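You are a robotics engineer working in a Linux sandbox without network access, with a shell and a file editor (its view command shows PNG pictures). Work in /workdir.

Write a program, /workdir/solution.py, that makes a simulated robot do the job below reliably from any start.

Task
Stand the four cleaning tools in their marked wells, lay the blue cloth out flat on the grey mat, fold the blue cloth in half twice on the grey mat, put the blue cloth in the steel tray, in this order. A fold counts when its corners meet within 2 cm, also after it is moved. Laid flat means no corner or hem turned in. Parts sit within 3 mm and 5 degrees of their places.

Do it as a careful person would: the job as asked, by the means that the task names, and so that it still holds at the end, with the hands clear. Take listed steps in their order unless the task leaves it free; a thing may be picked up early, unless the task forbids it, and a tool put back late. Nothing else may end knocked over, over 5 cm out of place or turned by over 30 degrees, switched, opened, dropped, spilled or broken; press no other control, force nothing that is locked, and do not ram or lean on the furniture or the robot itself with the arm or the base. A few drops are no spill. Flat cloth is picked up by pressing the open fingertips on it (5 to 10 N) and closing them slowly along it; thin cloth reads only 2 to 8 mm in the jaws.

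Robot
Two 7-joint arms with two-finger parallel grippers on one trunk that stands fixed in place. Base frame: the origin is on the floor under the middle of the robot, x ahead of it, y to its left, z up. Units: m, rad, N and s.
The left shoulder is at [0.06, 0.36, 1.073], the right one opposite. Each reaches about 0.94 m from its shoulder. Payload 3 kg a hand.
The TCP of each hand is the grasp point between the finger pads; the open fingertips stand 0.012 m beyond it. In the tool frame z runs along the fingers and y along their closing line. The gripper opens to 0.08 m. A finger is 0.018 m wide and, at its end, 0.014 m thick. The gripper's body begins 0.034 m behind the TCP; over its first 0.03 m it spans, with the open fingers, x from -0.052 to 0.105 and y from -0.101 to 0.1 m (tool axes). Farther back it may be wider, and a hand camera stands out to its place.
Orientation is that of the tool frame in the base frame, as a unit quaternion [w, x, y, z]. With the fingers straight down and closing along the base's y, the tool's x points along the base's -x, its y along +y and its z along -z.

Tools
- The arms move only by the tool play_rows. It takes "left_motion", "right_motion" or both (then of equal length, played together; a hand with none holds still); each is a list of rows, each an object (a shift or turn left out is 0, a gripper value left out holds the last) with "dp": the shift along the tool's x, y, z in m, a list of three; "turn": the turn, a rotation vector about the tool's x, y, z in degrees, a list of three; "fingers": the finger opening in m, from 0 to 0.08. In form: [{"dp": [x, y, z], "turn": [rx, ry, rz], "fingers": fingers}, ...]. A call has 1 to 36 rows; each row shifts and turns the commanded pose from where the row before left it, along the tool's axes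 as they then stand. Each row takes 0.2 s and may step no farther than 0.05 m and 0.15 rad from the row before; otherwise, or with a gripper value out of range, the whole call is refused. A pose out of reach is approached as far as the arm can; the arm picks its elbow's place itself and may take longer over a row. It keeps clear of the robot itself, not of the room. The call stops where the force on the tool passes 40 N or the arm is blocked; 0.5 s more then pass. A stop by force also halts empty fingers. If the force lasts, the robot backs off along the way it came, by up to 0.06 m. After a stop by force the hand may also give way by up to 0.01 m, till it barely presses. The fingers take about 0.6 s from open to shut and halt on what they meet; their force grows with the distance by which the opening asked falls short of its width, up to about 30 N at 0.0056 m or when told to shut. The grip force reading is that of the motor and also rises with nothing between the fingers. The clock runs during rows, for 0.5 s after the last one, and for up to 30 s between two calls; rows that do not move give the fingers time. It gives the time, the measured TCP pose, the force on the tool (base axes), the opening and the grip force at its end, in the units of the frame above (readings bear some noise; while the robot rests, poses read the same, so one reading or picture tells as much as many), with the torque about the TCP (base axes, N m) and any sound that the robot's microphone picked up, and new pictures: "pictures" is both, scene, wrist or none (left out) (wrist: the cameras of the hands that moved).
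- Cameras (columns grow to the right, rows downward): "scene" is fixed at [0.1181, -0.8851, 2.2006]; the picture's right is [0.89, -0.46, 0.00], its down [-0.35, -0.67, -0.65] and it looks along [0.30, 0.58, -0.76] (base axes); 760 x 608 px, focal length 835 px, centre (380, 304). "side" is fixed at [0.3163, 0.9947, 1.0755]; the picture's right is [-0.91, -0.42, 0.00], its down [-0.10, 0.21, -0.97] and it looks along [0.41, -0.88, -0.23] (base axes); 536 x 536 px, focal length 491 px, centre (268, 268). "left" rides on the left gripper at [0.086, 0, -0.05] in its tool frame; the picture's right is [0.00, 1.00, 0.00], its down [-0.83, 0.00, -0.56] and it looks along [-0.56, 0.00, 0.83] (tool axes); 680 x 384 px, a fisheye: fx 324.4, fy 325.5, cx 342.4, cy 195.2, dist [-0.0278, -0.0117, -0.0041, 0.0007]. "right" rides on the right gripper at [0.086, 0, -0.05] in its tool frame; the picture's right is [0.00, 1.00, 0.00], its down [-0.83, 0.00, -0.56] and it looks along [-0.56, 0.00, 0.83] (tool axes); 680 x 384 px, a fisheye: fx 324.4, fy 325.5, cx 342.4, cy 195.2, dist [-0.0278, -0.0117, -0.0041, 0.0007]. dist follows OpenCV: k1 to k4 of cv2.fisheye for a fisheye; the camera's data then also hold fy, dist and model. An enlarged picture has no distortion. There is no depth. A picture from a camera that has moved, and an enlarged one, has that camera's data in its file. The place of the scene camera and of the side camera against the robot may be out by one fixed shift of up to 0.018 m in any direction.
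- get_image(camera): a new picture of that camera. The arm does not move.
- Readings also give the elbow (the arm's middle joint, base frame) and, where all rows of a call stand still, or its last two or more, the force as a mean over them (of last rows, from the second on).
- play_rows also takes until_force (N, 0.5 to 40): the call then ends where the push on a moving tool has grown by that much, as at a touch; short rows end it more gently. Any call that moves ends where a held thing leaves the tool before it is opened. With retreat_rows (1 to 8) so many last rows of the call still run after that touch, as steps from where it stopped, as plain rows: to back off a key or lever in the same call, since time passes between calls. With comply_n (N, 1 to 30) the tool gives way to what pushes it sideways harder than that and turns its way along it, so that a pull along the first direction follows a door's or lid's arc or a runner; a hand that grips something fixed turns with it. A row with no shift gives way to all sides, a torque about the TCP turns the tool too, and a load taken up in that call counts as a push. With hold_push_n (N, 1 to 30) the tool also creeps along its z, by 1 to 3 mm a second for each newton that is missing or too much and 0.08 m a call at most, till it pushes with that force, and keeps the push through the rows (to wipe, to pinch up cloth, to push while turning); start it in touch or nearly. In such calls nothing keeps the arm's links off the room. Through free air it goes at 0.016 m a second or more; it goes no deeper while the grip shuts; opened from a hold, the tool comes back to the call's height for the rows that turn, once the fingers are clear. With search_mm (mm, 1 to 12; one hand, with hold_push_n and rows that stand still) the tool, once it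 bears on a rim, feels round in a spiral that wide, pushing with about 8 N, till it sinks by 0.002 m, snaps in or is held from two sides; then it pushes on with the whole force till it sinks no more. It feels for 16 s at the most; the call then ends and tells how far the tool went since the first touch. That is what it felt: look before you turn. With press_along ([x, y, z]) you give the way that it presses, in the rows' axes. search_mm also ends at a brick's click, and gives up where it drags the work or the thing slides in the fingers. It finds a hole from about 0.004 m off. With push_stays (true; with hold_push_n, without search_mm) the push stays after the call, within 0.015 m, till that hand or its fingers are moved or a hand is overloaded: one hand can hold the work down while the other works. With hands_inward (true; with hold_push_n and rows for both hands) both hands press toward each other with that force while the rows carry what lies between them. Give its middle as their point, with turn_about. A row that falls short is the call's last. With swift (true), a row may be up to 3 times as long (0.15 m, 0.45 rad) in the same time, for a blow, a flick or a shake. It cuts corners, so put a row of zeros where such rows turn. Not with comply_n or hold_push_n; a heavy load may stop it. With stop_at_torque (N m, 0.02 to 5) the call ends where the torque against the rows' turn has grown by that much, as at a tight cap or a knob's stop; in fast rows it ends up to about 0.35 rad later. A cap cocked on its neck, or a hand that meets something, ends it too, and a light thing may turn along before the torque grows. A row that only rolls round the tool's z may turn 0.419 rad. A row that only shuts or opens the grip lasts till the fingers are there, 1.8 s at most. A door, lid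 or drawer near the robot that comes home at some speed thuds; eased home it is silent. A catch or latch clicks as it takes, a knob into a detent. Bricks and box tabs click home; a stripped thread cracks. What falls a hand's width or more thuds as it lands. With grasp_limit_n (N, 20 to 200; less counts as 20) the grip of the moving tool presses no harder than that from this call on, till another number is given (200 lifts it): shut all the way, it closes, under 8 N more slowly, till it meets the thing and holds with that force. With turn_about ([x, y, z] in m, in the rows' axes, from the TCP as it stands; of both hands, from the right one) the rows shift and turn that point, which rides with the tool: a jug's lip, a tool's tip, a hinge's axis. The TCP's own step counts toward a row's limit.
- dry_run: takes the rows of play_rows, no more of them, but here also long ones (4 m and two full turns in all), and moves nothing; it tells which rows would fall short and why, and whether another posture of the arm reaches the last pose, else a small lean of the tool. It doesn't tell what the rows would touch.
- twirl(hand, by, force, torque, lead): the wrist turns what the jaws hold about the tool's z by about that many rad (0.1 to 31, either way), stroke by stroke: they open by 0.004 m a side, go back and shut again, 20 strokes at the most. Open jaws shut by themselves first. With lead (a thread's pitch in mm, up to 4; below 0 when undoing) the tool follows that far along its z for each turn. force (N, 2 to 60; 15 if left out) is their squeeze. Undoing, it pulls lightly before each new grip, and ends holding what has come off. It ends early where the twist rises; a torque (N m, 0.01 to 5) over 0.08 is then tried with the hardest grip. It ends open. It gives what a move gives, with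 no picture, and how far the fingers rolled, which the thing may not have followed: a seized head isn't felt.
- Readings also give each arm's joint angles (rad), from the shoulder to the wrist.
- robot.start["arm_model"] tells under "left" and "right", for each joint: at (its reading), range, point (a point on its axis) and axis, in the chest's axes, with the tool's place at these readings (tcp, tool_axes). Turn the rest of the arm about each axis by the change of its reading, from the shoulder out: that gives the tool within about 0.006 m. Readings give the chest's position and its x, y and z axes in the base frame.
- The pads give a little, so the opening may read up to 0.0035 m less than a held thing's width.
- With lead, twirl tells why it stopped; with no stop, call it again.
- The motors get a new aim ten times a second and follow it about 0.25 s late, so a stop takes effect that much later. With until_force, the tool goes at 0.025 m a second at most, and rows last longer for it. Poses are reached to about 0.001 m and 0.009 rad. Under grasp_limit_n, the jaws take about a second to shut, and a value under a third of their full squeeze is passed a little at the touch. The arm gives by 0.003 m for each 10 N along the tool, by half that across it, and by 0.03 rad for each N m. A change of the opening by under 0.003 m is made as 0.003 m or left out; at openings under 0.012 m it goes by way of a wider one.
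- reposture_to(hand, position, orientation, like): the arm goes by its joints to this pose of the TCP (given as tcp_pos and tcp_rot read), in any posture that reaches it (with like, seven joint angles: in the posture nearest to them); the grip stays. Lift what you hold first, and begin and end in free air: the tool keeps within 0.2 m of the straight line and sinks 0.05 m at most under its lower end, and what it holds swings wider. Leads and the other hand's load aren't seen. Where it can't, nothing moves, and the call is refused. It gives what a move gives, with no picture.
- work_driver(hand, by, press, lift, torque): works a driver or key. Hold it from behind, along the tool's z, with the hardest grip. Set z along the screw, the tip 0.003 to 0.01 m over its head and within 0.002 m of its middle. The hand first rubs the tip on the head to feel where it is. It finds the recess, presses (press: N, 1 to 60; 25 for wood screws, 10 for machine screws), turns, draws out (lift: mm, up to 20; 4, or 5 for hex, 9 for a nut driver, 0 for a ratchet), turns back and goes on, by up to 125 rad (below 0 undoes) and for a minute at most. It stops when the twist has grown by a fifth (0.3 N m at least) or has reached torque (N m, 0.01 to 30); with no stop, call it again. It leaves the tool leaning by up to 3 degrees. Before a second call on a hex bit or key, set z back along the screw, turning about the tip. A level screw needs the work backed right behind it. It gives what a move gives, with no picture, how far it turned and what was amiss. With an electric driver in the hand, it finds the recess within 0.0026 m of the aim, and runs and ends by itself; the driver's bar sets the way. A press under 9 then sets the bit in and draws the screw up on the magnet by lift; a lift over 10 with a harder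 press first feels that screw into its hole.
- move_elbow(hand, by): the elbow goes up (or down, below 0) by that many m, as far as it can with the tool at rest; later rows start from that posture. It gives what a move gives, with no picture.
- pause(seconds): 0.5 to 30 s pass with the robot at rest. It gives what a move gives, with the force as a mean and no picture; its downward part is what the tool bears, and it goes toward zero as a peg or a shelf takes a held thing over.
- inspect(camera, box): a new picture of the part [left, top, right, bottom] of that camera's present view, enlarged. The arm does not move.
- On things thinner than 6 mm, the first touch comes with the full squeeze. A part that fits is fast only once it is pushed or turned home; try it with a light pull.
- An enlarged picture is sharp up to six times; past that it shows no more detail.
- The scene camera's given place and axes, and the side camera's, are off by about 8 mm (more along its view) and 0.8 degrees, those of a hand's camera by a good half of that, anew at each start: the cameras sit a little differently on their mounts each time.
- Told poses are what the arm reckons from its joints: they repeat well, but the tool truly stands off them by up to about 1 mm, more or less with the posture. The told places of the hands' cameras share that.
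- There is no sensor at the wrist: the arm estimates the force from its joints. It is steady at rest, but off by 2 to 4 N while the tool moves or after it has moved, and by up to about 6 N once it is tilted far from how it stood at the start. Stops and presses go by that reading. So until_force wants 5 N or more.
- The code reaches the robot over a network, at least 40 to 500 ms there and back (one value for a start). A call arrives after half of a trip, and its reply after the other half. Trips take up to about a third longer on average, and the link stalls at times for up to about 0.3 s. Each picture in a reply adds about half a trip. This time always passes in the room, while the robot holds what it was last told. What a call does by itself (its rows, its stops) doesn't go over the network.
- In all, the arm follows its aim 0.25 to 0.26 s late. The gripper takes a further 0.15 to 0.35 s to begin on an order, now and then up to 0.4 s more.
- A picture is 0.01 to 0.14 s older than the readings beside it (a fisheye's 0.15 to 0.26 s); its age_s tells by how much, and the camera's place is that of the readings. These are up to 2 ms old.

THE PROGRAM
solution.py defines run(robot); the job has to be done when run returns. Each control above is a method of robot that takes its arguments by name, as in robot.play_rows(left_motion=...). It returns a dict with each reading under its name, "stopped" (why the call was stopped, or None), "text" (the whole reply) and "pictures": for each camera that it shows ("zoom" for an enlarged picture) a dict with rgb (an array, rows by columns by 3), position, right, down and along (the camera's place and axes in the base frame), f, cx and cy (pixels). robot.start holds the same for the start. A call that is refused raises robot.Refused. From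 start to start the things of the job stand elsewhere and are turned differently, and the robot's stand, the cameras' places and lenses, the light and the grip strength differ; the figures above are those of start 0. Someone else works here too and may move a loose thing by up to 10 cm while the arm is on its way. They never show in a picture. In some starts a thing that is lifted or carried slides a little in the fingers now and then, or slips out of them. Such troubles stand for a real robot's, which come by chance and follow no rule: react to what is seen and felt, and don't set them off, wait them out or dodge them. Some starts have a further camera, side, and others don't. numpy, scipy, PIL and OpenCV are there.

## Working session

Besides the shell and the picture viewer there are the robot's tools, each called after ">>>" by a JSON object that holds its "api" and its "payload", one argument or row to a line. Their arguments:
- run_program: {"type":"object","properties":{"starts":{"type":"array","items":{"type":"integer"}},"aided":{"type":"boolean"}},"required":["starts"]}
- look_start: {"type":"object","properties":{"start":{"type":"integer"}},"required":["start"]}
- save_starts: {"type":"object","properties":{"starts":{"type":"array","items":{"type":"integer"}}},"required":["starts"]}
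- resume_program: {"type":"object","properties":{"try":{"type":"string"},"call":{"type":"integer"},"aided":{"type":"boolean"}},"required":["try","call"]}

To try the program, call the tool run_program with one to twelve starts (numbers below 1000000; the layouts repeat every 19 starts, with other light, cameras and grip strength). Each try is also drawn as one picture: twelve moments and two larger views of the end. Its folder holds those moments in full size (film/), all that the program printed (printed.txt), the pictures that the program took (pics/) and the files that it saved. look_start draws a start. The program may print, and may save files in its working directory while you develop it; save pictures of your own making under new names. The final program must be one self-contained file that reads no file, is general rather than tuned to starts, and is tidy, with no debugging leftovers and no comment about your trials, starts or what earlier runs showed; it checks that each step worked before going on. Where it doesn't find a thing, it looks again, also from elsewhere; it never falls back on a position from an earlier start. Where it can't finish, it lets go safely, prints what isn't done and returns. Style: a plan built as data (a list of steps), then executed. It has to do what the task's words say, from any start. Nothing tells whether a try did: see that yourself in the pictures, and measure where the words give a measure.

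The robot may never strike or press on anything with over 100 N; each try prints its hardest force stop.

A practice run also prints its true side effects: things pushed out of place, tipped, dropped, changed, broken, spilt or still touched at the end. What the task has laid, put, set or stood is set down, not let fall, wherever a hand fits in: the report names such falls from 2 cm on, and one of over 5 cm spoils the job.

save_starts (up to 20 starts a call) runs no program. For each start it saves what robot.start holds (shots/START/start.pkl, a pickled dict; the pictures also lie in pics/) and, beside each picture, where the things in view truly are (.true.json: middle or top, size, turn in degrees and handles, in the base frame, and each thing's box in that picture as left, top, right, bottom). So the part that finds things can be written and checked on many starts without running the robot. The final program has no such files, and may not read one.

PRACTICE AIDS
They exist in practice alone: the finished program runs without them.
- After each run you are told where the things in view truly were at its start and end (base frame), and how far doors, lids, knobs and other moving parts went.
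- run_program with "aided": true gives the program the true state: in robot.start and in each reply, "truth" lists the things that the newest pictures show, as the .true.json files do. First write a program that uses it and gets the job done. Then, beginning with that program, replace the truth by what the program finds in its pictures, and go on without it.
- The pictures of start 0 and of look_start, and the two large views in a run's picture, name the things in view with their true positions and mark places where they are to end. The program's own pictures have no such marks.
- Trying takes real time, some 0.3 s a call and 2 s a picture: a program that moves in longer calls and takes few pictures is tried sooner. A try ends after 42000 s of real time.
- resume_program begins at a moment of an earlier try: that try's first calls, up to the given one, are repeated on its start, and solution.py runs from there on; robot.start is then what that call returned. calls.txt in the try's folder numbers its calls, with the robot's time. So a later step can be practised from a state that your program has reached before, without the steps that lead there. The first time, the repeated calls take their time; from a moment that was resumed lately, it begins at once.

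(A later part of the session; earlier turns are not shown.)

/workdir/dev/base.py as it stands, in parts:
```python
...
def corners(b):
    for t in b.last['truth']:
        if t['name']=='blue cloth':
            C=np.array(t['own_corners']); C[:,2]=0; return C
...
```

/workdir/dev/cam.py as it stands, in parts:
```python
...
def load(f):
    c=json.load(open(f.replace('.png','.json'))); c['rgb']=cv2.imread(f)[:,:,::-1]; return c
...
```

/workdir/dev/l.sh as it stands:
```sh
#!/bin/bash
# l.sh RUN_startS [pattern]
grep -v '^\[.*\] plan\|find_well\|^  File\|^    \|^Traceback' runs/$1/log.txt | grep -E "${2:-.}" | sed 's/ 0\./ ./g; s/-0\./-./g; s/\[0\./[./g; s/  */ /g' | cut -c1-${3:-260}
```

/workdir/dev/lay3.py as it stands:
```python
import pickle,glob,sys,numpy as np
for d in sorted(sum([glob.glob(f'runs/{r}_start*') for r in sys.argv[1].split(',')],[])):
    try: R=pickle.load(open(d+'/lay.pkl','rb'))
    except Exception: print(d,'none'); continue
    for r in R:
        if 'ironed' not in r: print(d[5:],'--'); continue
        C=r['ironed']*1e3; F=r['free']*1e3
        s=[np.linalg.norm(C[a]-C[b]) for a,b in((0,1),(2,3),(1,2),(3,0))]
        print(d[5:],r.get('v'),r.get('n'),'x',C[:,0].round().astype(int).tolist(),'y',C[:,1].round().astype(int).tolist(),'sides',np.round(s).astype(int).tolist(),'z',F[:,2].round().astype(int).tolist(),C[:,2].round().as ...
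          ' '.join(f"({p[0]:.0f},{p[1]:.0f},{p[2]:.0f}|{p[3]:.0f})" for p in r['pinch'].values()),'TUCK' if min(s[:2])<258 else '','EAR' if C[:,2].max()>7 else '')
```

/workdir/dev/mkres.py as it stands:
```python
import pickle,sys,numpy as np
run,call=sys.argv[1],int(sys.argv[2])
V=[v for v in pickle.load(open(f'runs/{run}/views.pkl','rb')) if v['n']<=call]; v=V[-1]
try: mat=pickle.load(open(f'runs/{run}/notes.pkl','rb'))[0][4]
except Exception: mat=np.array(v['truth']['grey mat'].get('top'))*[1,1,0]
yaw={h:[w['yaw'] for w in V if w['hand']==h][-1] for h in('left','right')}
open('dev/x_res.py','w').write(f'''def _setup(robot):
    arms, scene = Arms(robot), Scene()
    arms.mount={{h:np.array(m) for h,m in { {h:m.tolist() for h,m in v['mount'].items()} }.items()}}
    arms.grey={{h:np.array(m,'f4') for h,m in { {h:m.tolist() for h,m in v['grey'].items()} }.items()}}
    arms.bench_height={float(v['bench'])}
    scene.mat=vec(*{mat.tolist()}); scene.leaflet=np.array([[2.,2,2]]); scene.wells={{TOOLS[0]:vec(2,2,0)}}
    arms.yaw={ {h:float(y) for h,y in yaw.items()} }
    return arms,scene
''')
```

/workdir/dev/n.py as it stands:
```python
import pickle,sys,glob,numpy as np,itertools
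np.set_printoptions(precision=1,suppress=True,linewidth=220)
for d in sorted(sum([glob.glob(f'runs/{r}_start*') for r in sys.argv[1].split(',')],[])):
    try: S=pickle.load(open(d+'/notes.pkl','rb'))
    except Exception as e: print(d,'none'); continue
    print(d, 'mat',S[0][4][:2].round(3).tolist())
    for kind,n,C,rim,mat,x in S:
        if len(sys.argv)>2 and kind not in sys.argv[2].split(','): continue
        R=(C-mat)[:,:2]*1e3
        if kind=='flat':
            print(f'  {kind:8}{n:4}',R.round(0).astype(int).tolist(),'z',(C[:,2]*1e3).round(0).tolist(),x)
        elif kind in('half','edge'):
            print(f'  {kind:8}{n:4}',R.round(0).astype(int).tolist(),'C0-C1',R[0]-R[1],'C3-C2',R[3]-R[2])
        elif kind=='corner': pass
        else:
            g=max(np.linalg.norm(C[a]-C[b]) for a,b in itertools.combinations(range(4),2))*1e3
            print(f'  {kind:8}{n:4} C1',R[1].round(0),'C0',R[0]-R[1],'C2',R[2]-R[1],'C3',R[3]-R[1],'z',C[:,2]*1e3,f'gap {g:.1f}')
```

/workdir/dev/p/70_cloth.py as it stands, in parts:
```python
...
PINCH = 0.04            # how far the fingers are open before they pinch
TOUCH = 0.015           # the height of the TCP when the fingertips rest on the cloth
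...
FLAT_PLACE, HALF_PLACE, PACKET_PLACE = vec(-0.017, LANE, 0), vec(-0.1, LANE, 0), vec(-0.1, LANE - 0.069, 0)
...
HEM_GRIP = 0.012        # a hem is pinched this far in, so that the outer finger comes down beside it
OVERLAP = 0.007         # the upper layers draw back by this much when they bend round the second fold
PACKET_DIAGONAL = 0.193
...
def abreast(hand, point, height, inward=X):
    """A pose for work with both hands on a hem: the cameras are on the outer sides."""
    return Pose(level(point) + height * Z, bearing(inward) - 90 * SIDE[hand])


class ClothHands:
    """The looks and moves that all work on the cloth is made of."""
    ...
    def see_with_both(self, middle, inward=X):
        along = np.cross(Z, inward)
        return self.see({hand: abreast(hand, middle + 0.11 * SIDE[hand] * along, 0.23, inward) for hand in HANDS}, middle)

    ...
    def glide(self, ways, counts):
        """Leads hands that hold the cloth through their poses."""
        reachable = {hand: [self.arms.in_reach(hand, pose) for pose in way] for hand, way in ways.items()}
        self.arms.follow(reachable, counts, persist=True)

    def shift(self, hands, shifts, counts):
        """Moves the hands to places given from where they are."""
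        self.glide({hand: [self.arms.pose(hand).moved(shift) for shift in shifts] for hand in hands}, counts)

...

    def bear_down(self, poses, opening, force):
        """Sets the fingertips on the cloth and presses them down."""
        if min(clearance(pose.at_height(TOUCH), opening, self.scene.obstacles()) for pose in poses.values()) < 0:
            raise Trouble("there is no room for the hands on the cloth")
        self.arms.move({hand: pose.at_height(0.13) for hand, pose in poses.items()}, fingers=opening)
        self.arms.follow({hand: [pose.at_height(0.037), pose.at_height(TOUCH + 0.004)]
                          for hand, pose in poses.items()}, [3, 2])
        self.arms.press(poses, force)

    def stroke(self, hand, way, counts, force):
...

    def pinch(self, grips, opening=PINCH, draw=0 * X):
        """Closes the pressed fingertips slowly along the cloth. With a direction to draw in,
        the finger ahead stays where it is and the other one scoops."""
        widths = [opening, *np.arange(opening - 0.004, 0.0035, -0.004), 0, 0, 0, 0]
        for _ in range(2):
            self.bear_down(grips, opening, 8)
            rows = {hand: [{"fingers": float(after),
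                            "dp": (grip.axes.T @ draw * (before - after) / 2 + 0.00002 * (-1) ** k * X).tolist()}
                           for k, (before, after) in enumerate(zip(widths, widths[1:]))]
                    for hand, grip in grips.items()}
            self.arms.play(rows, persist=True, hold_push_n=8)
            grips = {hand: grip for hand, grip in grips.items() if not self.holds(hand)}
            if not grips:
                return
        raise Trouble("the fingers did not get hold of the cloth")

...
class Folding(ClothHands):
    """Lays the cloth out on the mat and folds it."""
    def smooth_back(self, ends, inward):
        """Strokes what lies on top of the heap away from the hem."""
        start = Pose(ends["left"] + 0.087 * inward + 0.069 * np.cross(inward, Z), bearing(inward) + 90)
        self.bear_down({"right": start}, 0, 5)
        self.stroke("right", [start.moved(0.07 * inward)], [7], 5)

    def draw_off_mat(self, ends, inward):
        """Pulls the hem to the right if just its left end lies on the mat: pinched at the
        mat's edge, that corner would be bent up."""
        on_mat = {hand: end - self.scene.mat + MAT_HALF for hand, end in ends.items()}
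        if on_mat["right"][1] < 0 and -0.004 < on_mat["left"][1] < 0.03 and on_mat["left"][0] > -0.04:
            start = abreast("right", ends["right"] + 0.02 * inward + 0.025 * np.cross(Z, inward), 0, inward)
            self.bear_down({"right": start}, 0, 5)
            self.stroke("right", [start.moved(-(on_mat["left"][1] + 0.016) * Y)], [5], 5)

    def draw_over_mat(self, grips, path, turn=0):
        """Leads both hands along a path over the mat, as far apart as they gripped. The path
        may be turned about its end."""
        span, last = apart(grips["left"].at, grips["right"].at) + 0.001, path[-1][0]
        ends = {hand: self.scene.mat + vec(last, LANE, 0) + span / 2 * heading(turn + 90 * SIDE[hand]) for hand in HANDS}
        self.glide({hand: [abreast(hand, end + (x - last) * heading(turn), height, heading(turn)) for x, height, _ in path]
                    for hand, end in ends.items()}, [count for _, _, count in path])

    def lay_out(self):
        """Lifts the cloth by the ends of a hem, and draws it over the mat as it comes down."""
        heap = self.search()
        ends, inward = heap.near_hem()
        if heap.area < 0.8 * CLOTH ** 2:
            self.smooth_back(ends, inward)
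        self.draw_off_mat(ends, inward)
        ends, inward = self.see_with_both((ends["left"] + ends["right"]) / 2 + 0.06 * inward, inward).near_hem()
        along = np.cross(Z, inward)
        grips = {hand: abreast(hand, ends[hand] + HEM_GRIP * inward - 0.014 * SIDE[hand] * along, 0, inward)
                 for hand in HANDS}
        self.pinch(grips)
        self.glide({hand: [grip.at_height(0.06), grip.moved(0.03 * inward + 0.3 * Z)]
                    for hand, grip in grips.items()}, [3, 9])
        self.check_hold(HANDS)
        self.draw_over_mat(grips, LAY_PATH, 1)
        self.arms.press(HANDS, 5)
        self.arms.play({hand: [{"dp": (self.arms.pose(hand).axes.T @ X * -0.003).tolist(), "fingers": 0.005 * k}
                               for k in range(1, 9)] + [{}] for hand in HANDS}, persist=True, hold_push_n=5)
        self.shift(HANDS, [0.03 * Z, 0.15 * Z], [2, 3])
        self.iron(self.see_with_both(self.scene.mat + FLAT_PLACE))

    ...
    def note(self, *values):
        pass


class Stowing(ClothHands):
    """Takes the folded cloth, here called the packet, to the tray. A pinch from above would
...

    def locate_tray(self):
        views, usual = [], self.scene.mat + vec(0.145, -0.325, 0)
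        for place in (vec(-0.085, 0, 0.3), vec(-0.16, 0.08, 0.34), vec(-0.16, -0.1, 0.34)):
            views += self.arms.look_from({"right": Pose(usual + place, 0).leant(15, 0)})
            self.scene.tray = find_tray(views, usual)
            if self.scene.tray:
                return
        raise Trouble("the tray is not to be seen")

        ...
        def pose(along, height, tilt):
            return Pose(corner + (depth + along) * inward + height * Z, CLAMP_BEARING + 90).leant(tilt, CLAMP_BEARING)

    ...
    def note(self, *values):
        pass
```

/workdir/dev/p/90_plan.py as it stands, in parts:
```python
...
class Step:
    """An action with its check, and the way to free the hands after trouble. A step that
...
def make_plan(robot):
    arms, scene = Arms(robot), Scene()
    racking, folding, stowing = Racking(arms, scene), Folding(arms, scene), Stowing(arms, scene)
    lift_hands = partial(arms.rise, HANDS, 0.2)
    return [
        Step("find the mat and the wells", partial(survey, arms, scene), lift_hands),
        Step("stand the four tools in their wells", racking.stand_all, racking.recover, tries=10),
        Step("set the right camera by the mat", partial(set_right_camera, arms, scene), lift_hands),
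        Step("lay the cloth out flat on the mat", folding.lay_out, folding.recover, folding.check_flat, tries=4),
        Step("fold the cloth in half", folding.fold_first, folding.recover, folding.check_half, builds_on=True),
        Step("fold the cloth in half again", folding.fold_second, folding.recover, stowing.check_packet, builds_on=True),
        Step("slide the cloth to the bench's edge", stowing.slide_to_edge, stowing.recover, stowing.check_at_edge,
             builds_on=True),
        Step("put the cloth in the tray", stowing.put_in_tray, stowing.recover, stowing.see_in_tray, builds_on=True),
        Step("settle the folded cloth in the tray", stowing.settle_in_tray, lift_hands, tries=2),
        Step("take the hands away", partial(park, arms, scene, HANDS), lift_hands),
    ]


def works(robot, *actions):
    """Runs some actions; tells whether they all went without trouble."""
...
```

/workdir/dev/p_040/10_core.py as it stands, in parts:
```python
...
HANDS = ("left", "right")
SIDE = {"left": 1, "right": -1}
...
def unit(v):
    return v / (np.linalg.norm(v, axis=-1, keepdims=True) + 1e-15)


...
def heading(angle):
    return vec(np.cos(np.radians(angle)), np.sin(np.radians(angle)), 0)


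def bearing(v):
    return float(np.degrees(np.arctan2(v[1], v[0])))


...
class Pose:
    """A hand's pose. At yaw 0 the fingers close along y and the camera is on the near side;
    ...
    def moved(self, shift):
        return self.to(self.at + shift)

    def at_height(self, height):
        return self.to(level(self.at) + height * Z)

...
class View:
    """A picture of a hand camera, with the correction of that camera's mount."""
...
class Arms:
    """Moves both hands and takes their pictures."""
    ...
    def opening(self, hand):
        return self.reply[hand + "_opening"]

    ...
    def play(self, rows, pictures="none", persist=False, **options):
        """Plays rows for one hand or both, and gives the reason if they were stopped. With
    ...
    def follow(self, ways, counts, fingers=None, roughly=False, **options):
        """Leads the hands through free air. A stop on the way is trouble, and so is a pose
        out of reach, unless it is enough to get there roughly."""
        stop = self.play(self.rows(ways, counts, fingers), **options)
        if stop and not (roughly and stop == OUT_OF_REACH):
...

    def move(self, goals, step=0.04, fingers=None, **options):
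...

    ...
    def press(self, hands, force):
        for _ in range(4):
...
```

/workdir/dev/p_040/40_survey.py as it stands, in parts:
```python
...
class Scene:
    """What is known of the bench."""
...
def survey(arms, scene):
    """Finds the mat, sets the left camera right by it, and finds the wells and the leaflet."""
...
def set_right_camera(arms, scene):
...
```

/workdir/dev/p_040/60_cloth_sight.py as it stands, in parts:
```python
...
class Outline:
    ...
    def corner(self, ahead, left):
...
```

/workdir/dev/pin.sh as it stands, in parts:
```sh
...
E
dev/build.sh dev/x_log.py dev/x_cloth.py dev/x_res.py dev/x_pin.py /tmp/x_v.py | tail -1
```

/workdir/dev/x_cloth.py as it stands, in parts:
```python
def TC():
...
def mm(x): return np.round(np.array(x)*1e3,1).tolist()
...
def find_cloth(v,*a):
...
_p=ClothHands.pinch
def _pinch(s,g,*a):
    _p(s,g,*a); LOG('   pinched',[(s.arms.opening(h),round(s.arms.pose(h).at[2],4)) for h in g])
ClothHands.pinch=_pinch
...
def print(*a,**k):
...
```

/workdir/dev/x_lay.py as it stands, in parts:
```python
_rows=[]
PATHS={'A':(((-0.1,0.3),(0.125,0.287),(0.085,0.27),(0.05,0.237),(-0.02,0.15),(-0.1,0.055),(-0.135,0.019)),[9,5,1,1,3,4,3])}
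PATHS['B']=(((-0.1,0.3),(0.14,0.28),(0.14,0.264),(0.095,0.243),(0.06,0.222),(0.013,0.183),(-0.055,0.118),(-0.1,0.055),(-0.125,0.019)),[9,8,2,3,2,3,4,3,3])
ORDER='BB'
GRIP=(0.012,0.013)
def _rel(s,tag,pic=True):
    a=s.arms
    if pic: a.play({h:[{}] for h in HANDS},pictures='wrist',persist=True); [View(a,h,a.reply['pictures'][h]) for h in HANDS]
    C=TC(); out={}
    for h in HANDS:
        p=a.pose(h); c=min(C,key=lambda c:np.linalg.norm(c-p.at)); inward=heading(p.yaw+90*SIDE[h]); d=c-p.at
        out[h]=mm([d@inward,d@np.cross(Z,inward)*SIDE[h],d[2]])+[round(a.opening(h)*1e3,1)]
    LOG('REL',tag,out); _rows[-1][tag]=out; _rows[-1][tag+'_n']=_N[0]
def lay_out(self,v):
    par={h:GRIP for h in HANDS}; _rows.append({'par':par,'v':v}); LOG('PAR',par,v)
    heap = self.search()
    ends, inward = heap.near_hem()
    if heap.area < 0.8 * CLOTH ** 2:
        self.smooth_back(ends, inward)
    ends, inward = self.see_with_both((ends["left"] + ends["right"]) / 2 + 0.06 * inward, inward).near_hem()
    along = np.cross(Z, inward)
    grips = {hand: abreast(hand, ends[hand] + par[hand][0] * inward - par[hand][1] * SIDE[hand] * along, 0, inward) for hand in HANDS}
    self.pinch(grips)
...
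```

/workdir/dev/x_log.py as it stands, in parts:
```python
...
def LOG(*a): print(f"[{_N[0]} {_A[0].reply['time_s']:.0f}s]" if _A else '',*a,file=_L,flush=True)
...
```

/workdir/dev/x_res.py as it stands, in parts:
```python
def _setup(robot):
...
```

```bash
cd /workdir; python3 - <<'EOF'
p='dev/p/70_cloth.py'; s=open(p).read()
def rep(a,b):
    global s
    assert s.count(a)==1,(s.count(a),a); s=s.replace(a,b)
rep('''    def pinch(self, grips, opening=PINCH, draw=0 * X):
        """Closes the pressed fingertips slowly along the cloth. With a direction to draw in,
        the finger ahead stays where it is and the other one scoops."""
        widths = [opening, *np.arange(opening - 0.004, 0.0035, -0.004), 0, 0, 0, 0]
''','''    def pinch(self, grips, opening=PINCH, draw=0 * X, pace=1):
        """Closes the pressed fingertips along the cloth, in steps of so many rows each. With a
        direction to draw in, the finger ahead stays where it is and the other one scoops."""
        widths = [opening, *np.arange(opening - 0.004, 0.0035, -0.004).repeat(pace), 0, 0, 0, 0]
''')
rep('''        self.pinch(grips)
        self.glide({hand: [grip.at_height(0.06)''','''        self.pinch(grips, pace=4)       # in a quicker pinch a free corner may ride up and stay bent
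        self.glide({hand: [grip.at_height(0.06)''')
a=s.index("    def draw_off_mat"); b=s.index("    def draw_over_mat")
open('dev/draw_off_mat.txt','w').write(s[a:b]); s=s[:a]+s[b:]
rep("        self.draw_off_mat(ends, inward)\n","")
open(p,'w').write(s)
s=open('dev/x_cloth.py').read()
s=s.replace("def _pinch(s,g,*a):\n    _p(s,g,*a);","def _pinch(s,g,*a,**k):\n    _p(s,g,*a,**k);"); open('dev/x_cloth.py','w').write(s)
open('dev/x_lay.py','w').write('''_rows=[]
def _rel(s,tag):
    a=s.arms; a.play({h:[{}] for h in HANDS},pictures='wrist',persist=True); [View(a,h,a.reply['pictures'][h]) for h in HANDS]
    C=TC(); out={}
    for h in HANDS:
        p=a.pose(h); c=min(C,key=lambda c:np.linalg.norm(c-p.at)); inward=heading(p.yaw+90*SIDE[h]); d=c-p.at
        out[h]=mm([d@inward,d@np.cross(Z,inward)*SIDE[h],d[2]])+[round(a.opening(h)*1e3,1)]
    LOG('REL',tag,out); _rows[-1][tag]=out; _rows[-1][tag+'_n']=_N[0]
_p2=ClothHands.pinch
def _pinch2(s,g,*a,**k): _p2(s,g,*a,**k); _rel(s,'pinch')
ClothHands.pinch=_pinch2
_ir=Folding.iron
def _iron(s,c): _rows[-1]['free']=TC()-s.scene.mat; _ir(s,c)
Folding.iron=_iron
def _run(robot):
    arms, scene = Arms(robot), Scene(); f=Folding(arms,scene)
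    survey(arms,scene); set_right_camera(arms,scene)
    for k in range(1):
        _rows.append({})
        if not works(robot,f.lay_out,f.check_flat): works(robot,f.recover)
        _rows[-1].update(ironed=TC()-scene.mat,rim=scene.cloth.rim,n=_N[0]); pickle.dump(_rows,open('lay.pkl','wb'))
''')
EOF
dev/build.sh dev/x_log.py dev/x_cloth.py dev/x_lay.py; python3 dev/smoke.py
```

```text
1738 lines
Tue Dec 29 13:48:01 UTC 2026
42 calls 77 s
```

>>> {"api": "run_program", "payload": {
  "starts": [49,68,87,106],
  "aided": true
}}

```text
start 49: the program ran to its end; ended at 135 s after 58 calls; force stops 0; side effects: none; picture: runs/050_start49/film.png
truly, at the start (base frame, m): dust blower middle [0.499, 0.408, 0.797], turned 115.0 degrees; dropper bottle middle [0.567, 0.418, 0.785], turned 75.0 degrees; swab tube middle [0.844, 0.401, 0.789], turned -60.0 degrees; lens brush middle [0.719, 0.486, 0.791], turned -106.0 degrees; blue cloth middle [0.551, -0.213, 0.746], its own corners [[0.476, -0.318, 0.741], [0.627, -0.367, 0.741], [0.552, -0.127, 0.746], [0.489, -0.054, 0.743]], 51% lying open; grey mat top [0.668, 0.115, 0.742], turned -90.0 degrees; steel tray top [0.813, -0.21, 0.744], turned -90.0 degrees; steel tray middle [0.813, -0.21, 0.752], turned -90.0 degrees
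truly, at the end (base frame, m): dust blower middle [0.499, 0.408, 0.797], turned 115.0 degrees; dropper bottle middle [0.567, 0.418, 0.785], turned 75.0 degrees; swab tube middle [0.844, 0.401, 0.789], turned -60.0 degrees; lens brush middle [0.719, 0.486, 0.791], turned -106.0 degrees; blue cloth middle [0.653, 0.095, 0.743], its own corners [[0.519, -0.045, 0.743], [0.786, -0.042, 0.743], [0.784, 0.232, 0.743], [0.512, 0.22, 0.746]], 98% lying open; grey mat top [0.668, 0.115, 0.742], turned -90.0 degrees; steel tray top [0.813, -0.21, 0.744], turned -90.0 degrees; steel tray middle [0.813, -0.21, 0.752], turned -90.0 degrees; leaflet middle [0.985, 0.222, 0.873], turned -93.0 degrees
END gap 383.3

start 68: the program ran to its end; ended at 144 s after 59 calls; force stops 0; side effects: none; picture: runs/050_start68/film.png
truly, at the start (base frame, m): dust blower middle [0.499, 0.408, 0.797], turned 115.0 degrees; dropper bottle middle [0.567, 0.418, 0.785], turned 75.0 degrees; swab tube middle [0.844, 0.401, 0.789], turned -60.0 degrees; lens brush middle [0.719, 0.486, 0.791], turned -106.0 degrees; blue cloth middle [0.551, -0.213, 0.746], its own corners [[0.476, -0.318, 0.741], [0.627, -0.367, 0.741], [0.552, -0.127, 0.746], [0.489, -0.054, 0.743]], 51% lying open; grey mat top [0.668, 0.115, 0.742], turned -90.0 degrees; steel tray top [0.813, -0.21, 0.744], turned -90.0 degrees; steel tray middle [0.813, -0.21, 0.752], turned -90.0 degrees; thumb nut middle [0.668, 0.648, 0.746], turned 90.0 degrees
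truly, at the end (base frame, m): dust blower middle [0.499, 0.408, 0.797], turned 115.0 degrees; dropper bottle middle [0.567, 0.418, 0.785], turned 75.0 degrees; swab tube middle [0.844, 0.401, 0.789], turned -60.0 degrees; lens brush middle [0.719, 0.486, 0.791], turned -106.0 degrees; blue cloth middle [0.653, 0.092, 0.743], its own corners [[0.519, -0.046, 0.743], [0.786, -0.045, 0.743], [0.785, 0.23, 0.743], [0.513, 0.223, 0.744]], 98% lying open; grey mat top [0.668, 0.115, 0.742], turned -90.0 degrees; steel tray top [0.813, -0.21, 0.744], turned -90.0 degrees; steel tray middle [0.813, -0.21, 0.752], turned -90.0 degrees; leaflet middle [0.985, 0.222, 0.873], turned -93.0 degrees
END gap 383.3

start 87: the program ran to its end; ended at 131 s after 58 calls; force stops 0; side effects: none; picture: runs/050_start87/film.png
truly, at the start (base frame, m): dust blower middle [0.499, 0.408, 0.797], turned 115.0 degrees; dropper bottle middle [0.567, 0.418, 0.785], turned 75.0 degrees; swab tube middle [0.844, 0.401, 0.789], turned -60.0 degrees; lens brush middle [0.719, 0.486, 0.791], turned -106.0 degrees; blue cloth middle [0.551, -0.213, 0.746], its own corners [[0.476, -0.318, 0.741], [0.627, -0.367, 0.741], [0.552, -0.127, 0.746], [0.489, -0.054, 0.743]], 51% lying open; grey mat top [0.668, 0.115, 0.742], turned -90.0 degrees; steel tray top [0.813, -0.21, 0.744], turned -90.0 degrees; steel tray middle [0.813, -0.21, 0.752], turned -90.0 degrees
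truly, at the end (base frame, m): dust blower middle [0.499, 0.408, 0.797], turned 115.0 degrees; dropper bottle middle [0.567, 0.418, 0.785], turned 75.0 degrees; swab tube middle [0.844, 0.401, 0.789], turned -60.0 degrees; lens brush middle [0.719, 0.486, 0.791], turned -106.0 degrees; blue cloth middle [0.652, 0.093, 0.743], its own corners [[0.519, -0.045, 0.743], [0.784, -0.044, 0.743], [0.782, 0.231, 0.743], [0.511, 0.222, 0.743]], 97% lying open; grey mat top [0.668, 0.115, 0.742], turned -90.0 degrees; steel tray top [0.813, -0.21, 0.744], turned -90.0 degrees; steel tray middle [0.813, -0.21, 0.752], turned -90.0 degrees; leaflet middle [0.985, 0.222, 0.873], turned -93.0 degrees
END gap 381.2

start 106: the program ran to its end; ended at 124 s after 56 calls; force stops 0; side effects: none; picture: runs/050_start106/film.png
truly, at the start (base frame, m): dust blower middle [0.499, 0.408, 0.797], turned 115.0 degrees; dropper bottle middle [0.567, 0.418, 0.785], turned 75.0 degrees; swab tube middle [0.844, 0.401, 0.789], turned -60.0 degrees; lens brush middle [0.719, 0.485, 0.791], turned -106.0 degrees; blue cloth middle [0.55, -0.213, 0.746], its own corners [[0.476, -0.319, 0.741], [0.627, -0.367, 0.741], [0.552, -0.128, 0.746], [0.489, -0.054, 0.743]], 51% lying open; grey mat top [0.668, 0.115, 0.742], turned -90.0 degrees; steel tray top [0.813, -0.21, 0.744], turned -90.0 degrees; steel tray middle [0.813, -0.21, 0.752], turned -90.0 degrees; thumb nut middle [0.668, 0.648, 0.746], turned 90.0 degrees; thumb nut middle [0.738, 0.648, 0.746], turned 90.0 degrees; thumb nut middle [0.808, 0.648, 0.746], turned 90.0 degrees
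truly, at the end (base frame, m): dust blower middle [0.499, 0.408, 0.797], turned 115.0 degrees; dropper bottle middle [0.567, 0.418, 0.785], turned 75.0 degrees; swab tube middle [0.844, 0.401, 0.789], turned -60.0 degrees; lens brush middle [0.719, 0.485, 0.791], turned -106.0 degrees; blue cloth middle [0.651, 0.092, 0.743], its own corners [[0.518, -0.046, 0.743], [0.785, -0.044, 0.743], [0.782, 0.23, 0.743], [0.512, 0.224, 0.743]], 98% lying open; grey mat top [0.668, 0.115, 0.742], turned -90.0 degrees; steel tray top [0.813, -0.21, 0.744], turned -90.0 degrees; steel tray middle [0.813, -0.21, 0.752], turned -90.0 degrees; leaflet middle [0.985, 0.221, 0.873], turned -93.0 degrees
END gap 382.6
```

```bash
cd /workdir; python3 dev/lay3.py 050 | cut -c1-190
```

```text
050_start106 None 56 x [-150, 117, 114, -156] y [-160, -158, 116, 110] sides [267, 270, 274, 270] z [3, 3, 3, 3] [3, 3, 3, 3] (0,17,-11|2) (-0,13,-13|2)  
050_start49 None 58 x [-150, 117, 115, -157] y [-160, -157, 117, 105] sides [267, 272, 274, 265] z [3, 3, 3, 11] [3, 3, 3, 6] (-0,2,8|2) (0,16,-13|2)  
050_start68 None 59 x [-149, 118, 117, -155] y [-161, -160, 115, 108] sides [267, 272, 275, 269] z [3, 3, 3, 3] [3, 3, 3, 4] (-0,17,-11|2) (0,15,-13|2)  
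050_start87 None 58 x [-149, 116, 114, -157] y [-159, -158, 117, 108] sides [265, 271, 275, 267] z [3, 3, 3, 3] [3, 3, 3, 3] (-0,17,-10|2) (-0,14,-13|2)  
```

```bash
cd /workdir; python3 - <<'EOF'
p='dev/p/70_cloth.py'; s=open(p).read()
def rep(a,b):
    global s
    assert s.count(a)==1,(s.count(a),a); s=s.replace(a,b)
rep('''        grips = {hand: abreast(hand, ends[hand] + HEM_GRIP * inward - 0.014 * SIDE[hand] * along, 0, inward)
                 for hand in HANDS}
        self.pinch(grips, pace=4)       # in a quicker pinch a free corner may ride up and stay bent
''','''        grips = {hand: abreast(hand, ends[hand] + HEM_GRIP * inward - 0.015 * SIDE[hand] * along, 0,
                               heading(bearing(inward) - HEM_SLANT * SIDE[hand])) for hand in HANDS}
        self.pinch(grips, pace=4)       # in a quicker pinch a free corner may ride up and stay bent
''')
rep("OVERLAP = 0.007 ","HEM_SLANT = 14          # the pinch is turned toward the corner, so that its ridge runs out at the side\nOVERLAP = 0.007 ")
open(p,'w').write(s)
EOF
sed -n '/def lay_out/,/def iron/p' dev/p/70_cloth.py; dev/build.sh dev/x_log.py dev/x_cloth.py dev/x_lay.py; python3 dev/smoke.py
```

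```text
    def lay_out(self):
        """Lifts the cloth by the ends of a hem, and draws it over the mat as it comes down."""
        heap = self.search()
        ends, inward = heap.near_hem()
        if heap.area < 0.8 * CLOTH ** 2:
            self.smooth_back(ends, inward)
        ends, inward = self.see_with_both((ends["left"] + ends["right"]) / 2 + 0.06 * inward, inward).near_hem()
        along = np.cross(Z, inward)
        grips = {hand: abreast(hand, ends[hand] + HEM_GRIP * inward - 0.015 * SIDE[hand] * along, 0,
                               heading(bearing(inward) - HEM_SLANT * SIDE[hand])) for hand in HANDS}
        self.pinch(grips, pace=4)       # in a quicker pinch a free corner may ride up and stay bent
        self.glide({hand: [grip.at_height(0.06), grip.moved(0.03 * inward + 0.3 * Z)]
                    for hand, grip in grips.items()}, [3, 9])
        self.check_hold(HANDS)
        self.draw_over_mat(grips, LAY_PATH, 1)
        self.arms.press(HANDS, 5)
        self.arms.play({hand: [{"dp": (self.arms.pose(hand).axes.T @ X * -0.003).tolist(), "fingers": 0.005 * k}
                               for k in range(1, 9)] + [{}] for hand in HANDS}, persist=True, hold_push_n=5)
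        self.shift(HANDS, [0.03 * Z, 0.15 * Z], [2, 3])
        self.iron(self.see_with_both(self.scene.mat + FLAT_PLACE))

    def iron(self, cloth):
1739 lines
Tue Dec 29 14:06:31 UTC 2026
42 calls 77 s
```

>>> {"api": "run_program", "payload": {
  "starts": [49,68,87,106],
  "aided": true
}}

```text
start 49: the program ran to its end; ended at 145 s after 61 calls; force stops 0; side effects: none; picture: runs/051_start49/film.png
truly, at the start (base frame, m): dust blower middle [0.499, 0.408, 0.797], turned 115.0 degrees; dropper bottle middle [0.567, 0.418, 0.785], turned 75.0 degrees; swab tube middle [0.844, 0.401, 0.789], turned -60.0 degrees; lens brush middle [0.719, 0.486, 0.791], turned -106.0 degrees; blue cloth middle [0.551, -0.213, 0.746], its own corners [[0.476, -0.318, 0.741], [0.627, -0.367, 0.741], [0.552, -0.127, 0.746], [0.489, -0.054, 0.743]], 51% lying open; grey mat top [0.668, 0.115, 0.742], turned -90.0 degrees; steel tray top [0.813, -0.21, 0.744], turned -90.0 degrees; steel tray middle [0.813, -0.21, 0.752], turned -90.0 degrees
truly, at the end (base frame, m): dust blower middle [0.499, 0.408, 0.797], turned 115.0 degrees; dropper bottle middle [0.567, 0.418, 0.785], turned 75.0 degrees; swab tube middle [0.844, 0.401, 0.789], turned -60.0 degrees; lens brush middle [0.719, 0.486, 0.791], turned -106.0 degrees; blue cloth middle [0.647, 0.098, 0.743], its own corners [[0.521, -0.046, 0.743], [0.785, -0.032, 0.743], [0.772, 0.241, 0.743], [0.525, 0.208, 0.743]], 97% lying open; grey mat top [0.668, 0.115, 0.742], turned -90.0 degrees; steel tray top [0.813, -0.21, 0.744], turned -90.0 degrees; steel tray middle [0.813, -0.21, 0.752], turned -90.0 degrees; leaflet middle [0.985, 0.222, 0.873], turned -93.0 degrees
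END gap 381.3

start 68: the program ran to its end; ended at 141 s after 59 calls; force stops 0; side effects: none; picture: runs/051_start68/film.png
truly, at the start (base frame, m): dust blower middle [0.499, 0.408, 0.797], turned 115.0 degrees; dropper bottle middle [0.567, 0.418, 0.785], turned 75.0 degrees; swab tube middle [0.844, 0.401, 0.789], turned -60.0 degrees; lens brush middle [0.719, 0.486, 0.791], turned -106.0 degrees; blue cloth middle [0.551, -0.213, 0.746], its own corners [[0.476, -0.318, 0.741], [0.627, -0.367, 0.741], [0.552, -0.127, 0.746], [0.489, -0.054, 0.743]], 51% lying open; grey mat top [0.668, 0.115, 0.742], turned -90.0 degrees; steel tray top [0.813, -0.21, 0.744], turned -90.0 degrees; steel tray middle [0.813, -0.21, 0.752], turned -90.0 degrees; thumb nut middle [0.668, 0.648, 0.746], turned 90.0 degrees
truly, at the end (base frame, m): dust blower middle [0.499, 0.408, 0.797], turned 115.0 degrees; dropper bottle middle [0.567, 0.418, 0.785], turned 75.0 degrees; swab tube middle [0.844, 0.401, 0.789], turned -60.0 degrees; lens brush middle [0.719, 0.486, 0.791], turned -106.0 degrees; blue cloth middle [0.65, 0.1, 0.743], its own corners [[0.52, -0.042, 0.743], [0.786, -0.033, 0.743], [0.779, 0.239, 0.743], [0.511, 0.222, 0.743]], 98% lying open; grey mat top [0.668, 0.115, 0.742], turned -90.0 degrees; steel tray top [0.813, -0.21, 0.744], turned -90.0 degrees; steel tray middle [0.813, -0.21, 0.752], turned -90.0 degrees; leaflet middle [0.985, 0.222, 0.873], turned -93.0 degrees
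END gap 382.2

start 87: the program ran to its end; ended at 129 s after 57 calls; force stops 0; side effects: none; picture: runs/051_start87/film.png
truly, at the start (base frame, m): dust blower middle [0.499, 0.408, 0.797], turned 115.0 degrees; dropper bottle middle [0.567, 0.418, 0.785], turned 75.0 degrees; swab tube middle [0.844, 0.401, 0.789], turned -60.0 degrees; lens brush middle [0.719, 0.486, 0.791], turned -106.0 degrees; blue cloth middle [0.551, -0.213, 0.746], its own corners [[0.476, -0.318, 0.741], [0.627, -0.367, 0.741], [0.552, -0.127, 0.746], [0.489, -0.054, 0.743]], 51% lying open; grey mat top [0.668, 0.115, 0.742], turned -90.0 degrees; steel tray top [0.813, -0.21, 0.744], turned -90.0 degrees; steel tray middle [0.813, -0.21, 0.752], turned -90.0 degrees
truly, at the end (base frame, m): dust blower middle [0.499, 0.408, 0.797], turned 115.0 degrees; dropper bottle middle [0.567, 0.418, 0.785], turned 75.0 degrees; swab tube middle [0.844, 0.401, 0.789], turned -60.0 degrees; lens brush middle [0.719, 0.486, 0.791], turned -106.0 degrees; blue cloth middle [0.652, 0.097, 0.743], its own corners [[0.521, -0.045, 0.743], [0.787, -0.037, 0.743], [0.782, 0.235, 0.743], [0.514, 0.217, 0.743]], 98% lying open; grey mat top [0.668, 0.115, 0.742], turned -90.0 degrees; steel tray top [0.813, -0.21, 0.744], turned -90.0 degrees; steel tray middle [0.813, -0.21, 0.752], turned -90.0 degrees; leaflet middle [0.985, 0.222, 0.873], turned -93.0 degrees
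END gap 382.8

start 106: the program ran to its end; ended at 132 s after 59 calls; force stops 0; side effects: none; picture: runs/051_start106/film.png
truly, at the start (base frame, m): dust blower middle [0.499, 0.408, 0.797], turned 115.0 degrees; dropper bottle middle [0.567, 0.418, 0.785], turned 75.0 degrees; swab tube middle [0.844, 0.401, 0.789], turned -60.0 degrees; lens brush middle [0.719, 0.485, 0.791], turned -106.0 degrees; blue cloth middle [0.55, -0.213, 0.746], its own corners [[0.476, -0.319, 0.741], [0.627, -0.367, 0.741], [0.552, -0.128, 0.746], [0.489, -0.054, 0.743]], 51% lying open; grey mat top [0.668, 0.115, 0.742], turned -90.0 degrees; steel tray top [0.813, -0.21, 0.744], turned -90.0 degrees; steel tray middle [0.813, -0.21, 0.752], turned -90.0 degrees; thumb nut middle [0.668, 0.648, 0.746], turned 90.0 degrees; thumb nut middle [0.738, 0.648, 0.746], turned 90.0 degrees; thumb nut middle [0.808, 0.648, 0.746], turned 90.0 degrees
truly, at the end (base frame, m): dust blower middle [0.499, 0.408, 0.797], turned 115.0 degrees; dropper bottle middle [0.567, 0.418, 0.785], turned 75.0 degrees; swab tube middle [0.844, 0.401, 0.789], turned -60.0 degrees; lens brush middle [0.719, 0.485, 0.791], turned -106.0 degrees; blue cloth middle [0.65, 0.096, 0.743], its own corners [[0.519, -0.044, 0.743], [0.784, -0.039, 0.743], [0.781, 0.234, 0.743], [0.512, 0.219, 0.743]], 98% lying open; grey mat top [0.668, 0.115, 0.742], turned -90.0 degrees; steel tray top [0.813, -0.21, 0.744], turned -90.0 degrees; steel tray middle [0.813, -0.21, 0.752], turned -90.0 degrees; leaflet middle [0.985, 0.221, 0.873], turned -93.0 degrees
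END gap 382.0
```

```bash
cd /workdir; ls runs | tail -5; python3 dev/lay3.py 051 | cut -c1-190
```

```text
050_start87
051_start106
051_start49
051_start68
051_start87
051_start106 None 59 x [-149, 116, 113, -156] y [-158, -153, 120, 105] sides [265, 269, 273, 263] z [3, 3, 3, 3] [3, 3, 3, 3] (-0,7,-13|2) (-0,15,-13|2)  
051_start49 None 61 x [-148, 116, 103, -144] y [-161, -147, 126, 93] sides [264, 249, 273, 254] z [3, 3, 3, 3] [3, 3, 3, 3] (-0,4,-5|2) (-0,15,-12|2) TUCK 
051_start68 None 59 x [-148, 118, 111, -157] y [-157, -148, 124, 107] sides [266, 269, 272, 264] z [3, 3, 3, 3] [3, 3, 3, 3] (-1,6,-13|2) (0,15,-13|2)  
051_start87 None 57 x [-147, 119, 114, -154] y [-159, -151, 121, 103] sides [266, 269, 272, 262] z [3, 3, 3, 3] [3, 3, 3, 3] (-0,8,-13|2) (-0,15,-13|2)  
```

```bash
cd /workdir; dev/l.sh 051_start49 "NOTE|Trouble" 200; python3 - <<'EOF'
p='dev/p/70_cloth.py'; s=open(p).read()
def rep(a,b):
    global s
    assert s.count(a)==1,(s.count(a),a); s=s.replace(a,b)
rep('''        grips = {hand: abreast(hand, ends[hand] + HEM_GRIP * inward - 0.015 * SIDE[hand] * along, 0,
                               heading(bearing(inward) - HEM_SLANT * SIDE[hand])) for hand in HANDS}
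''','''        grips = {hand: abreast(hand, ends[hand] + HEM_GRIP * inward - 0.015 * SIDE[hand] * along, 0, inward)
                 for hand in HANDS}
''')
rep("HEM_SLANT = 14          # the pinch is turned toward the corner, so that its ridge runs out at the side\n","")
rep("    def draw_over_mat",open('dev/draw_off_mat.txt').read()+"    def draw_over_mat")
rep('''            self.smooth_back(ends, inward)
''','''            self.smooth_back(ends, inward)
        self.draw_off_mat(ends, inward)
''')
rep('''    def bear_down(self, poses, opening, force):
        """Sets the fingertips on the cloth and presses them down."""
''','''    def bear_down(self, poses, opening, force, run_up=0 * X):
        """Sets the fingertips on the cloth and presses them down. With a run-up, they come in
        low from that side."""
''')
rep('''        self.arms.move({hand: pose.at_height(0.13) for hand, pose in poses.items()}, fingers=opening)
        self.arms.follow({hand: [pose.at_height(0.037), pose.at_height(TOUCH + 0.004)]
                          for hand, pose in poses.items()}, [3, 2])
        self.arms.press(poses, force)
''','''        self.arms.move({hand: pose.moved(run_up).at_height(0.13) for hand, pose in poses.items()}, fingers=opening)
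        ways = {hand: [pose.moved(run_up).at_height(0.037), pose.at_height(0.028), pose.at_height(TOUCH + 0.004)]
                for hand, pose in poses.items()}
        self.arms.follow(ways, [3, 1 + int(np.linalg.norm(run_up) / 0.012), 1])
        self.arms.press(poses, force)

    def iron(self, spots, run_up=0 * X):
        """Presses some spots of the cloth flat."""
        self.bear_down(spots, 0, 6, run_up)
        self.arms.press(spots, 15)
        self.shift(spots, [0.06 * Z], [2])
''')
rep('''        self.iron(self.see_with_both(self.scene.mat + FLAT_PLACE))

    def iron(self, cloth):
        """Presses the marks of the pinch out of the near corners."""
        spots = {hand: cloth.corner(-1, SIDE[hand]) + 0.014 * cloth.ahead - 0.009 * SIDE[hand] * cloth.left
                 for hand in HANDS}
        self.bear_down({hand: abreast(hand, spot, 0) for hand, spot in spots.items()}, 0, 6)
        self.arms.press(HANDS, 15)
        self.shift(HANDS, [0.06 * Z], [2])
''','''        self.iron_near_corners()

    def iron_near_corners(self):
        """Presses the marks of the pinch out."""
        cloth = self.see_with_both(self.scene.mat + FLAT_PLACE)
        spots = {hand: cloth.corner(-1, SIDE[hand]) + 0.014 * cloth.ahead - 0.009 * SIDE[hand] * cloth.left
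                 for hand in HANDS}
        self.iron({hand: abreast(hand, spot, 0) for hand, spot in spots.items()})
''')
rep('''    def locate_tray(self):''','''    def iron_open_corner(self):
        """Presses the four corners together; a tip that curls up is first swept outward."""
        packet = self.scene.cloth
        inward = unit(packet.left - packet.ahead)
        self.iron({"right": Pose(packet.corner(1, -1) + 0.016 * inward, bearing(inward))}, 0.06 * inward)

    def locate_tray(self):''')
open(p,'w').write(s)
p='dev/p/90_plan.py'; s=open(p).read()
rep('''        Step("slide the cloth to''','''        Step("press the corners together", stowing.iron_open_corner, lift_hands, stowing.check_packet, builds_on=True),
        Step("slide the cloth to''')
open(p,'w').write(s)
s=open('dev/x_lay.py').read()
rep('''_ir=Folding.iron
def _iron(s,c): _rows[-1]['free']=TC()-s.scene.mat; _ir(s,c)
Folding.iron=_iron''','''_ir=Folding.iron
def _iron(s,*a): _rows[-1]['free']=TC()-s.scene.mat; _ir(s,*a)
Folding.iron=_iron''')
open('dev/x_lay.py','w').write(s)
open('dev/x_pk.py','w').write('''def _run(robot):
    arms,scene=_setup(robot); s=Stowing(arms,scene)
    arms.yaw={'left':-45,'right':0}
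    scene.cloth=find_cloth([View(arms,'right',arms.reply['pictures']['right'])],scene.mat+PACKET_PLACE,.2,.2); s.note('packet',scene.cloth)
    works(robot,s.iron_open_corner,s.check_packet,s.slide_to_edge,s.check_at_edge,s.put_in_tray,s.see_in_tray,s.settle_in_tray)
''')
EOF
dev/build.sh dev/x_log.py dev/x_cloth.py; python3 dev/smoke.py; python3 dev/mkres.py 044_start49 162; dev/build.sh dev/x_log.py dev/x_cloth.py dev/x_res.py dev/x_pk.py
```

```text
[61 144s] NOTE (flat, (94, 94, 94, 102), .2560, .0108, .9481) | true [[521.0, -46.0, 3.0], [785.0, -32.0, 3.0], [772.0, 241.0, 3.0], [525.0, 208.0, 3.0]]
1739 lines
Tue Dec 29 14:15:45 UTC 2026
The job is done.
99 calls 193 s
1756 lines
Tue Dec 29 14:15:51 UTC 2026
```

>>> {"api": "resume_program", "payload": {
  "try": "044_start49",
  "call": 162,
  "aided": true
}}

```text
start 49: the program ran to its end; ended at 417 s after 33 calls; force stops 0; side effects: none; picture: runs/052_start49/film.png
truly, at the start (base frame, m): dust blower middle [0.499, 0.408, 0.797], turned 115.0 degrees; dropper bottle middle [0.567, 0.418, 0.785], turned 75.0 degrees; swab tube middle [0.844, 0.401, 0.789], turned -60.0 degrees; lens brush middle [0.719, 0.486, 0.791], turned -106.0 degrees; blue cloth middle [0.551, -0.213, 0.746], its own corners [[0.476, -0.318, 0.741], [0.627, -0.367, 0.741], [0.552, -0.127, 0.746], [0.489, -0.054, 0.743]], 51% lying open; grey mat top [0.668, 0.115, 0.742], turned -90.0 degrees; steel tray top [0.813, -0.21, 0.744], turned -90.0 degrees; steel tray middle [0.813, -0.21, 0.752], turned -90.0 degrees
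truly, at the end (base frame, m): dust blower middle [0.775, 0.345, 0.803], turned 119.0 degrees; dropper bottle middle [0.702, 0.345, 0.791], turned -120.0 degrees; swab tube middle [0.635, 0.345, 0.795], turned -60.0 degrees; lens brush middle [0.572, 0.345, 0.798], turned -105.0 degrees; blue cloth middle [0.809, -0.211, 0.751], its own corners [[0.746, -0.148, 0.745], [0.748, -0.152, 0.746], [0.745, -0.141, 0.746], [0.751, -0.154, 0.752]], 25% lying open; grey mat top [0.668, 0.115, 0.742], turned -90.0 degrees; steel tray top [0.813, -0.21, 0.744], turned -90.0 degrees; steel tray middle [0.813, -0.21, 0.752], turned -90.0 degrees; thumb nut middle [0.668, 0.648, 0.746], turned 90.0 degrees; thumb nut middle [0.738, 0.648, 0.746], turned 90.0 degrees
END gap 15.5
```

```bash
cd /workdir; python3 dev/n.py 052 | cut -c1-150; dev/l.sh 052_start49 "Trouble|STOP|Error"
```

```text
runs/052_start49 mat [0.669, 0.115]
  packet     0 C1 [ -30. -164.] C0 [0. 1.] C2 [  3. -14.] C3 [-35.  31.] z [ 3.  4.  3. 38.] gap 68.5
  packet     9 C1 [ -29. -163.] C0 [1. 1.] C2 [  4. -14.] C3 [-8. -4.] z [3. 4. 3. 7.] gap 16.1
  packet    19 C1 [ -94. -559.] C0 [1. 0.] C2 [ -9. -10.] C3 [-8.  4.] z [-3. -2. -7.  3.] gap 17.2
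  overhang  19 C1 [ -94. -559.] C0 [1. 0.] C2 [ -9. -10.] C3 [-8.  4.] z [-3. -2. -7.  3.] gap 17.2
  packet    23 C1 [ -94. -559.] C0 [1. 0.] C2 [ -9. -10.] C3 [-8.  4.] z [-3. -2. -7.  3.] gap 17.2
  overhang  23 C1 [ -94. -559.] C0 [1. 0.] C2 [ -9. -10.] C3 [-8.  4.] z [-3. -2. -7.  3.] gap 17.2
  packet    33 C1 [  79. -267.] C0 [-2.  4.] C2 [-3. 11.] C3 [ 3. -2.] z [ 5.  6.  6. 12.] gap 15.5
```

```bash
cd /workdir; python3 - <<'EOF'
import pickle,glob,re,numpy as np
n=0
for d in sorted(glob.glob('runs/03[0-9]_start*')+glob.glob('runs/04[0-4]_start*')+glob.glob('runs/05[01]_start*')):
    try: V=pickle.load(open(d+'/views.pkl','rb')); V[0]['truth']
    except Exception: continue
    n+=1
    for name in ('dust blower','dropper bottle','swab tube','lens brush','steel tray','grey mat','blue cloth','leaflet'):
        P=[(v['n'],np.array(v['truth'][name].get('centre',v['truth'][name].get('top')))) for v in V if name in v['truth']]
        for (a,p),(b,q) in zip(P,P[1:]):
            if np.linalg.norm(p-q)>.008:
                if abs(p[2]-q[2])<.002 and name!='blue cloth' or name=='blue cloth' and b-a<4 : print(d[5:],name,a,b,p,(q-p).round(3))
                break
print(n,'runs')
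EOF
```

```text
033_start11 leaflet 217 220 [0.985 0.222 0.873] [0.036 0.691 0.   ]
033_start13 dust blower 106 118 [0.578 0.412 0.797] [ 0.069 -0.028  0.   ]
033_start18 leaflet 185 188 [0.893 0.114 0.873] [0.029 0.749 0.   ]
034_start11 dust blower 74 85 [0.499 0.408 0.797] [0.194 0.004 0.   ]
034_start11 swab tube 40 51 [0.844 0.401 0.789] [-0.134 -0.004  0.   ]
034_start14 leaflet 79 82 [0.921 0.233 0.873] [0.051 0.73  0.   ]
034_start15 dropper bottle 23 34 [0.662 0.485 0.785] [-0.01  -0.032  0.   ]
034_start16 dust blower 74 85 [0.798 0.401 0.797] [-0.008 -0.038  0.   ]
034_start17 dust blower 129 140 [0.543 0.456 0.797] [ 0.155 -0.035  0.   ]
034_start18 dropper bottle 23 34 [0.74  0.433 0.785] [-0.057 -0.037  0.   ]
034_start18 swab tube 40 51 [0.602 0.435 0.789] [-0.034 -0.069  0.   ]
034_start6 dropper bottle 23 34 [0.649 0.495 0.785] [ 0.092 -0.089  0.   ]
035_start11 dropper bottle 23 34 [0.567 0.418 0.785] [ 0.014 -0.005  0.   ]
035_start17 leaflet 55 58 [1.013 0.22  0.873] [0.009 0.693 0.   ]
035_start18 dust blower 74 85 [0.717 0.352 0.797] [-0.003  0.012  0.   ]
035_start6 dust blower 74 85 [0.578 0.46  0.797] [ 0.026 -0.021  0.   ]
039_start26 dust blower 57 68 [0.524 0.376 0.797] [ 0.134 -0.004  0.   ]
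040_start46 leaflet 44 46 [0.959 0.195 0.873] [0.012 0.668 0.   ]
040_start48 dust blower 57 68 [0.597 0.4   0.797] [0.182 0.025 0.   ]
109 runs
```

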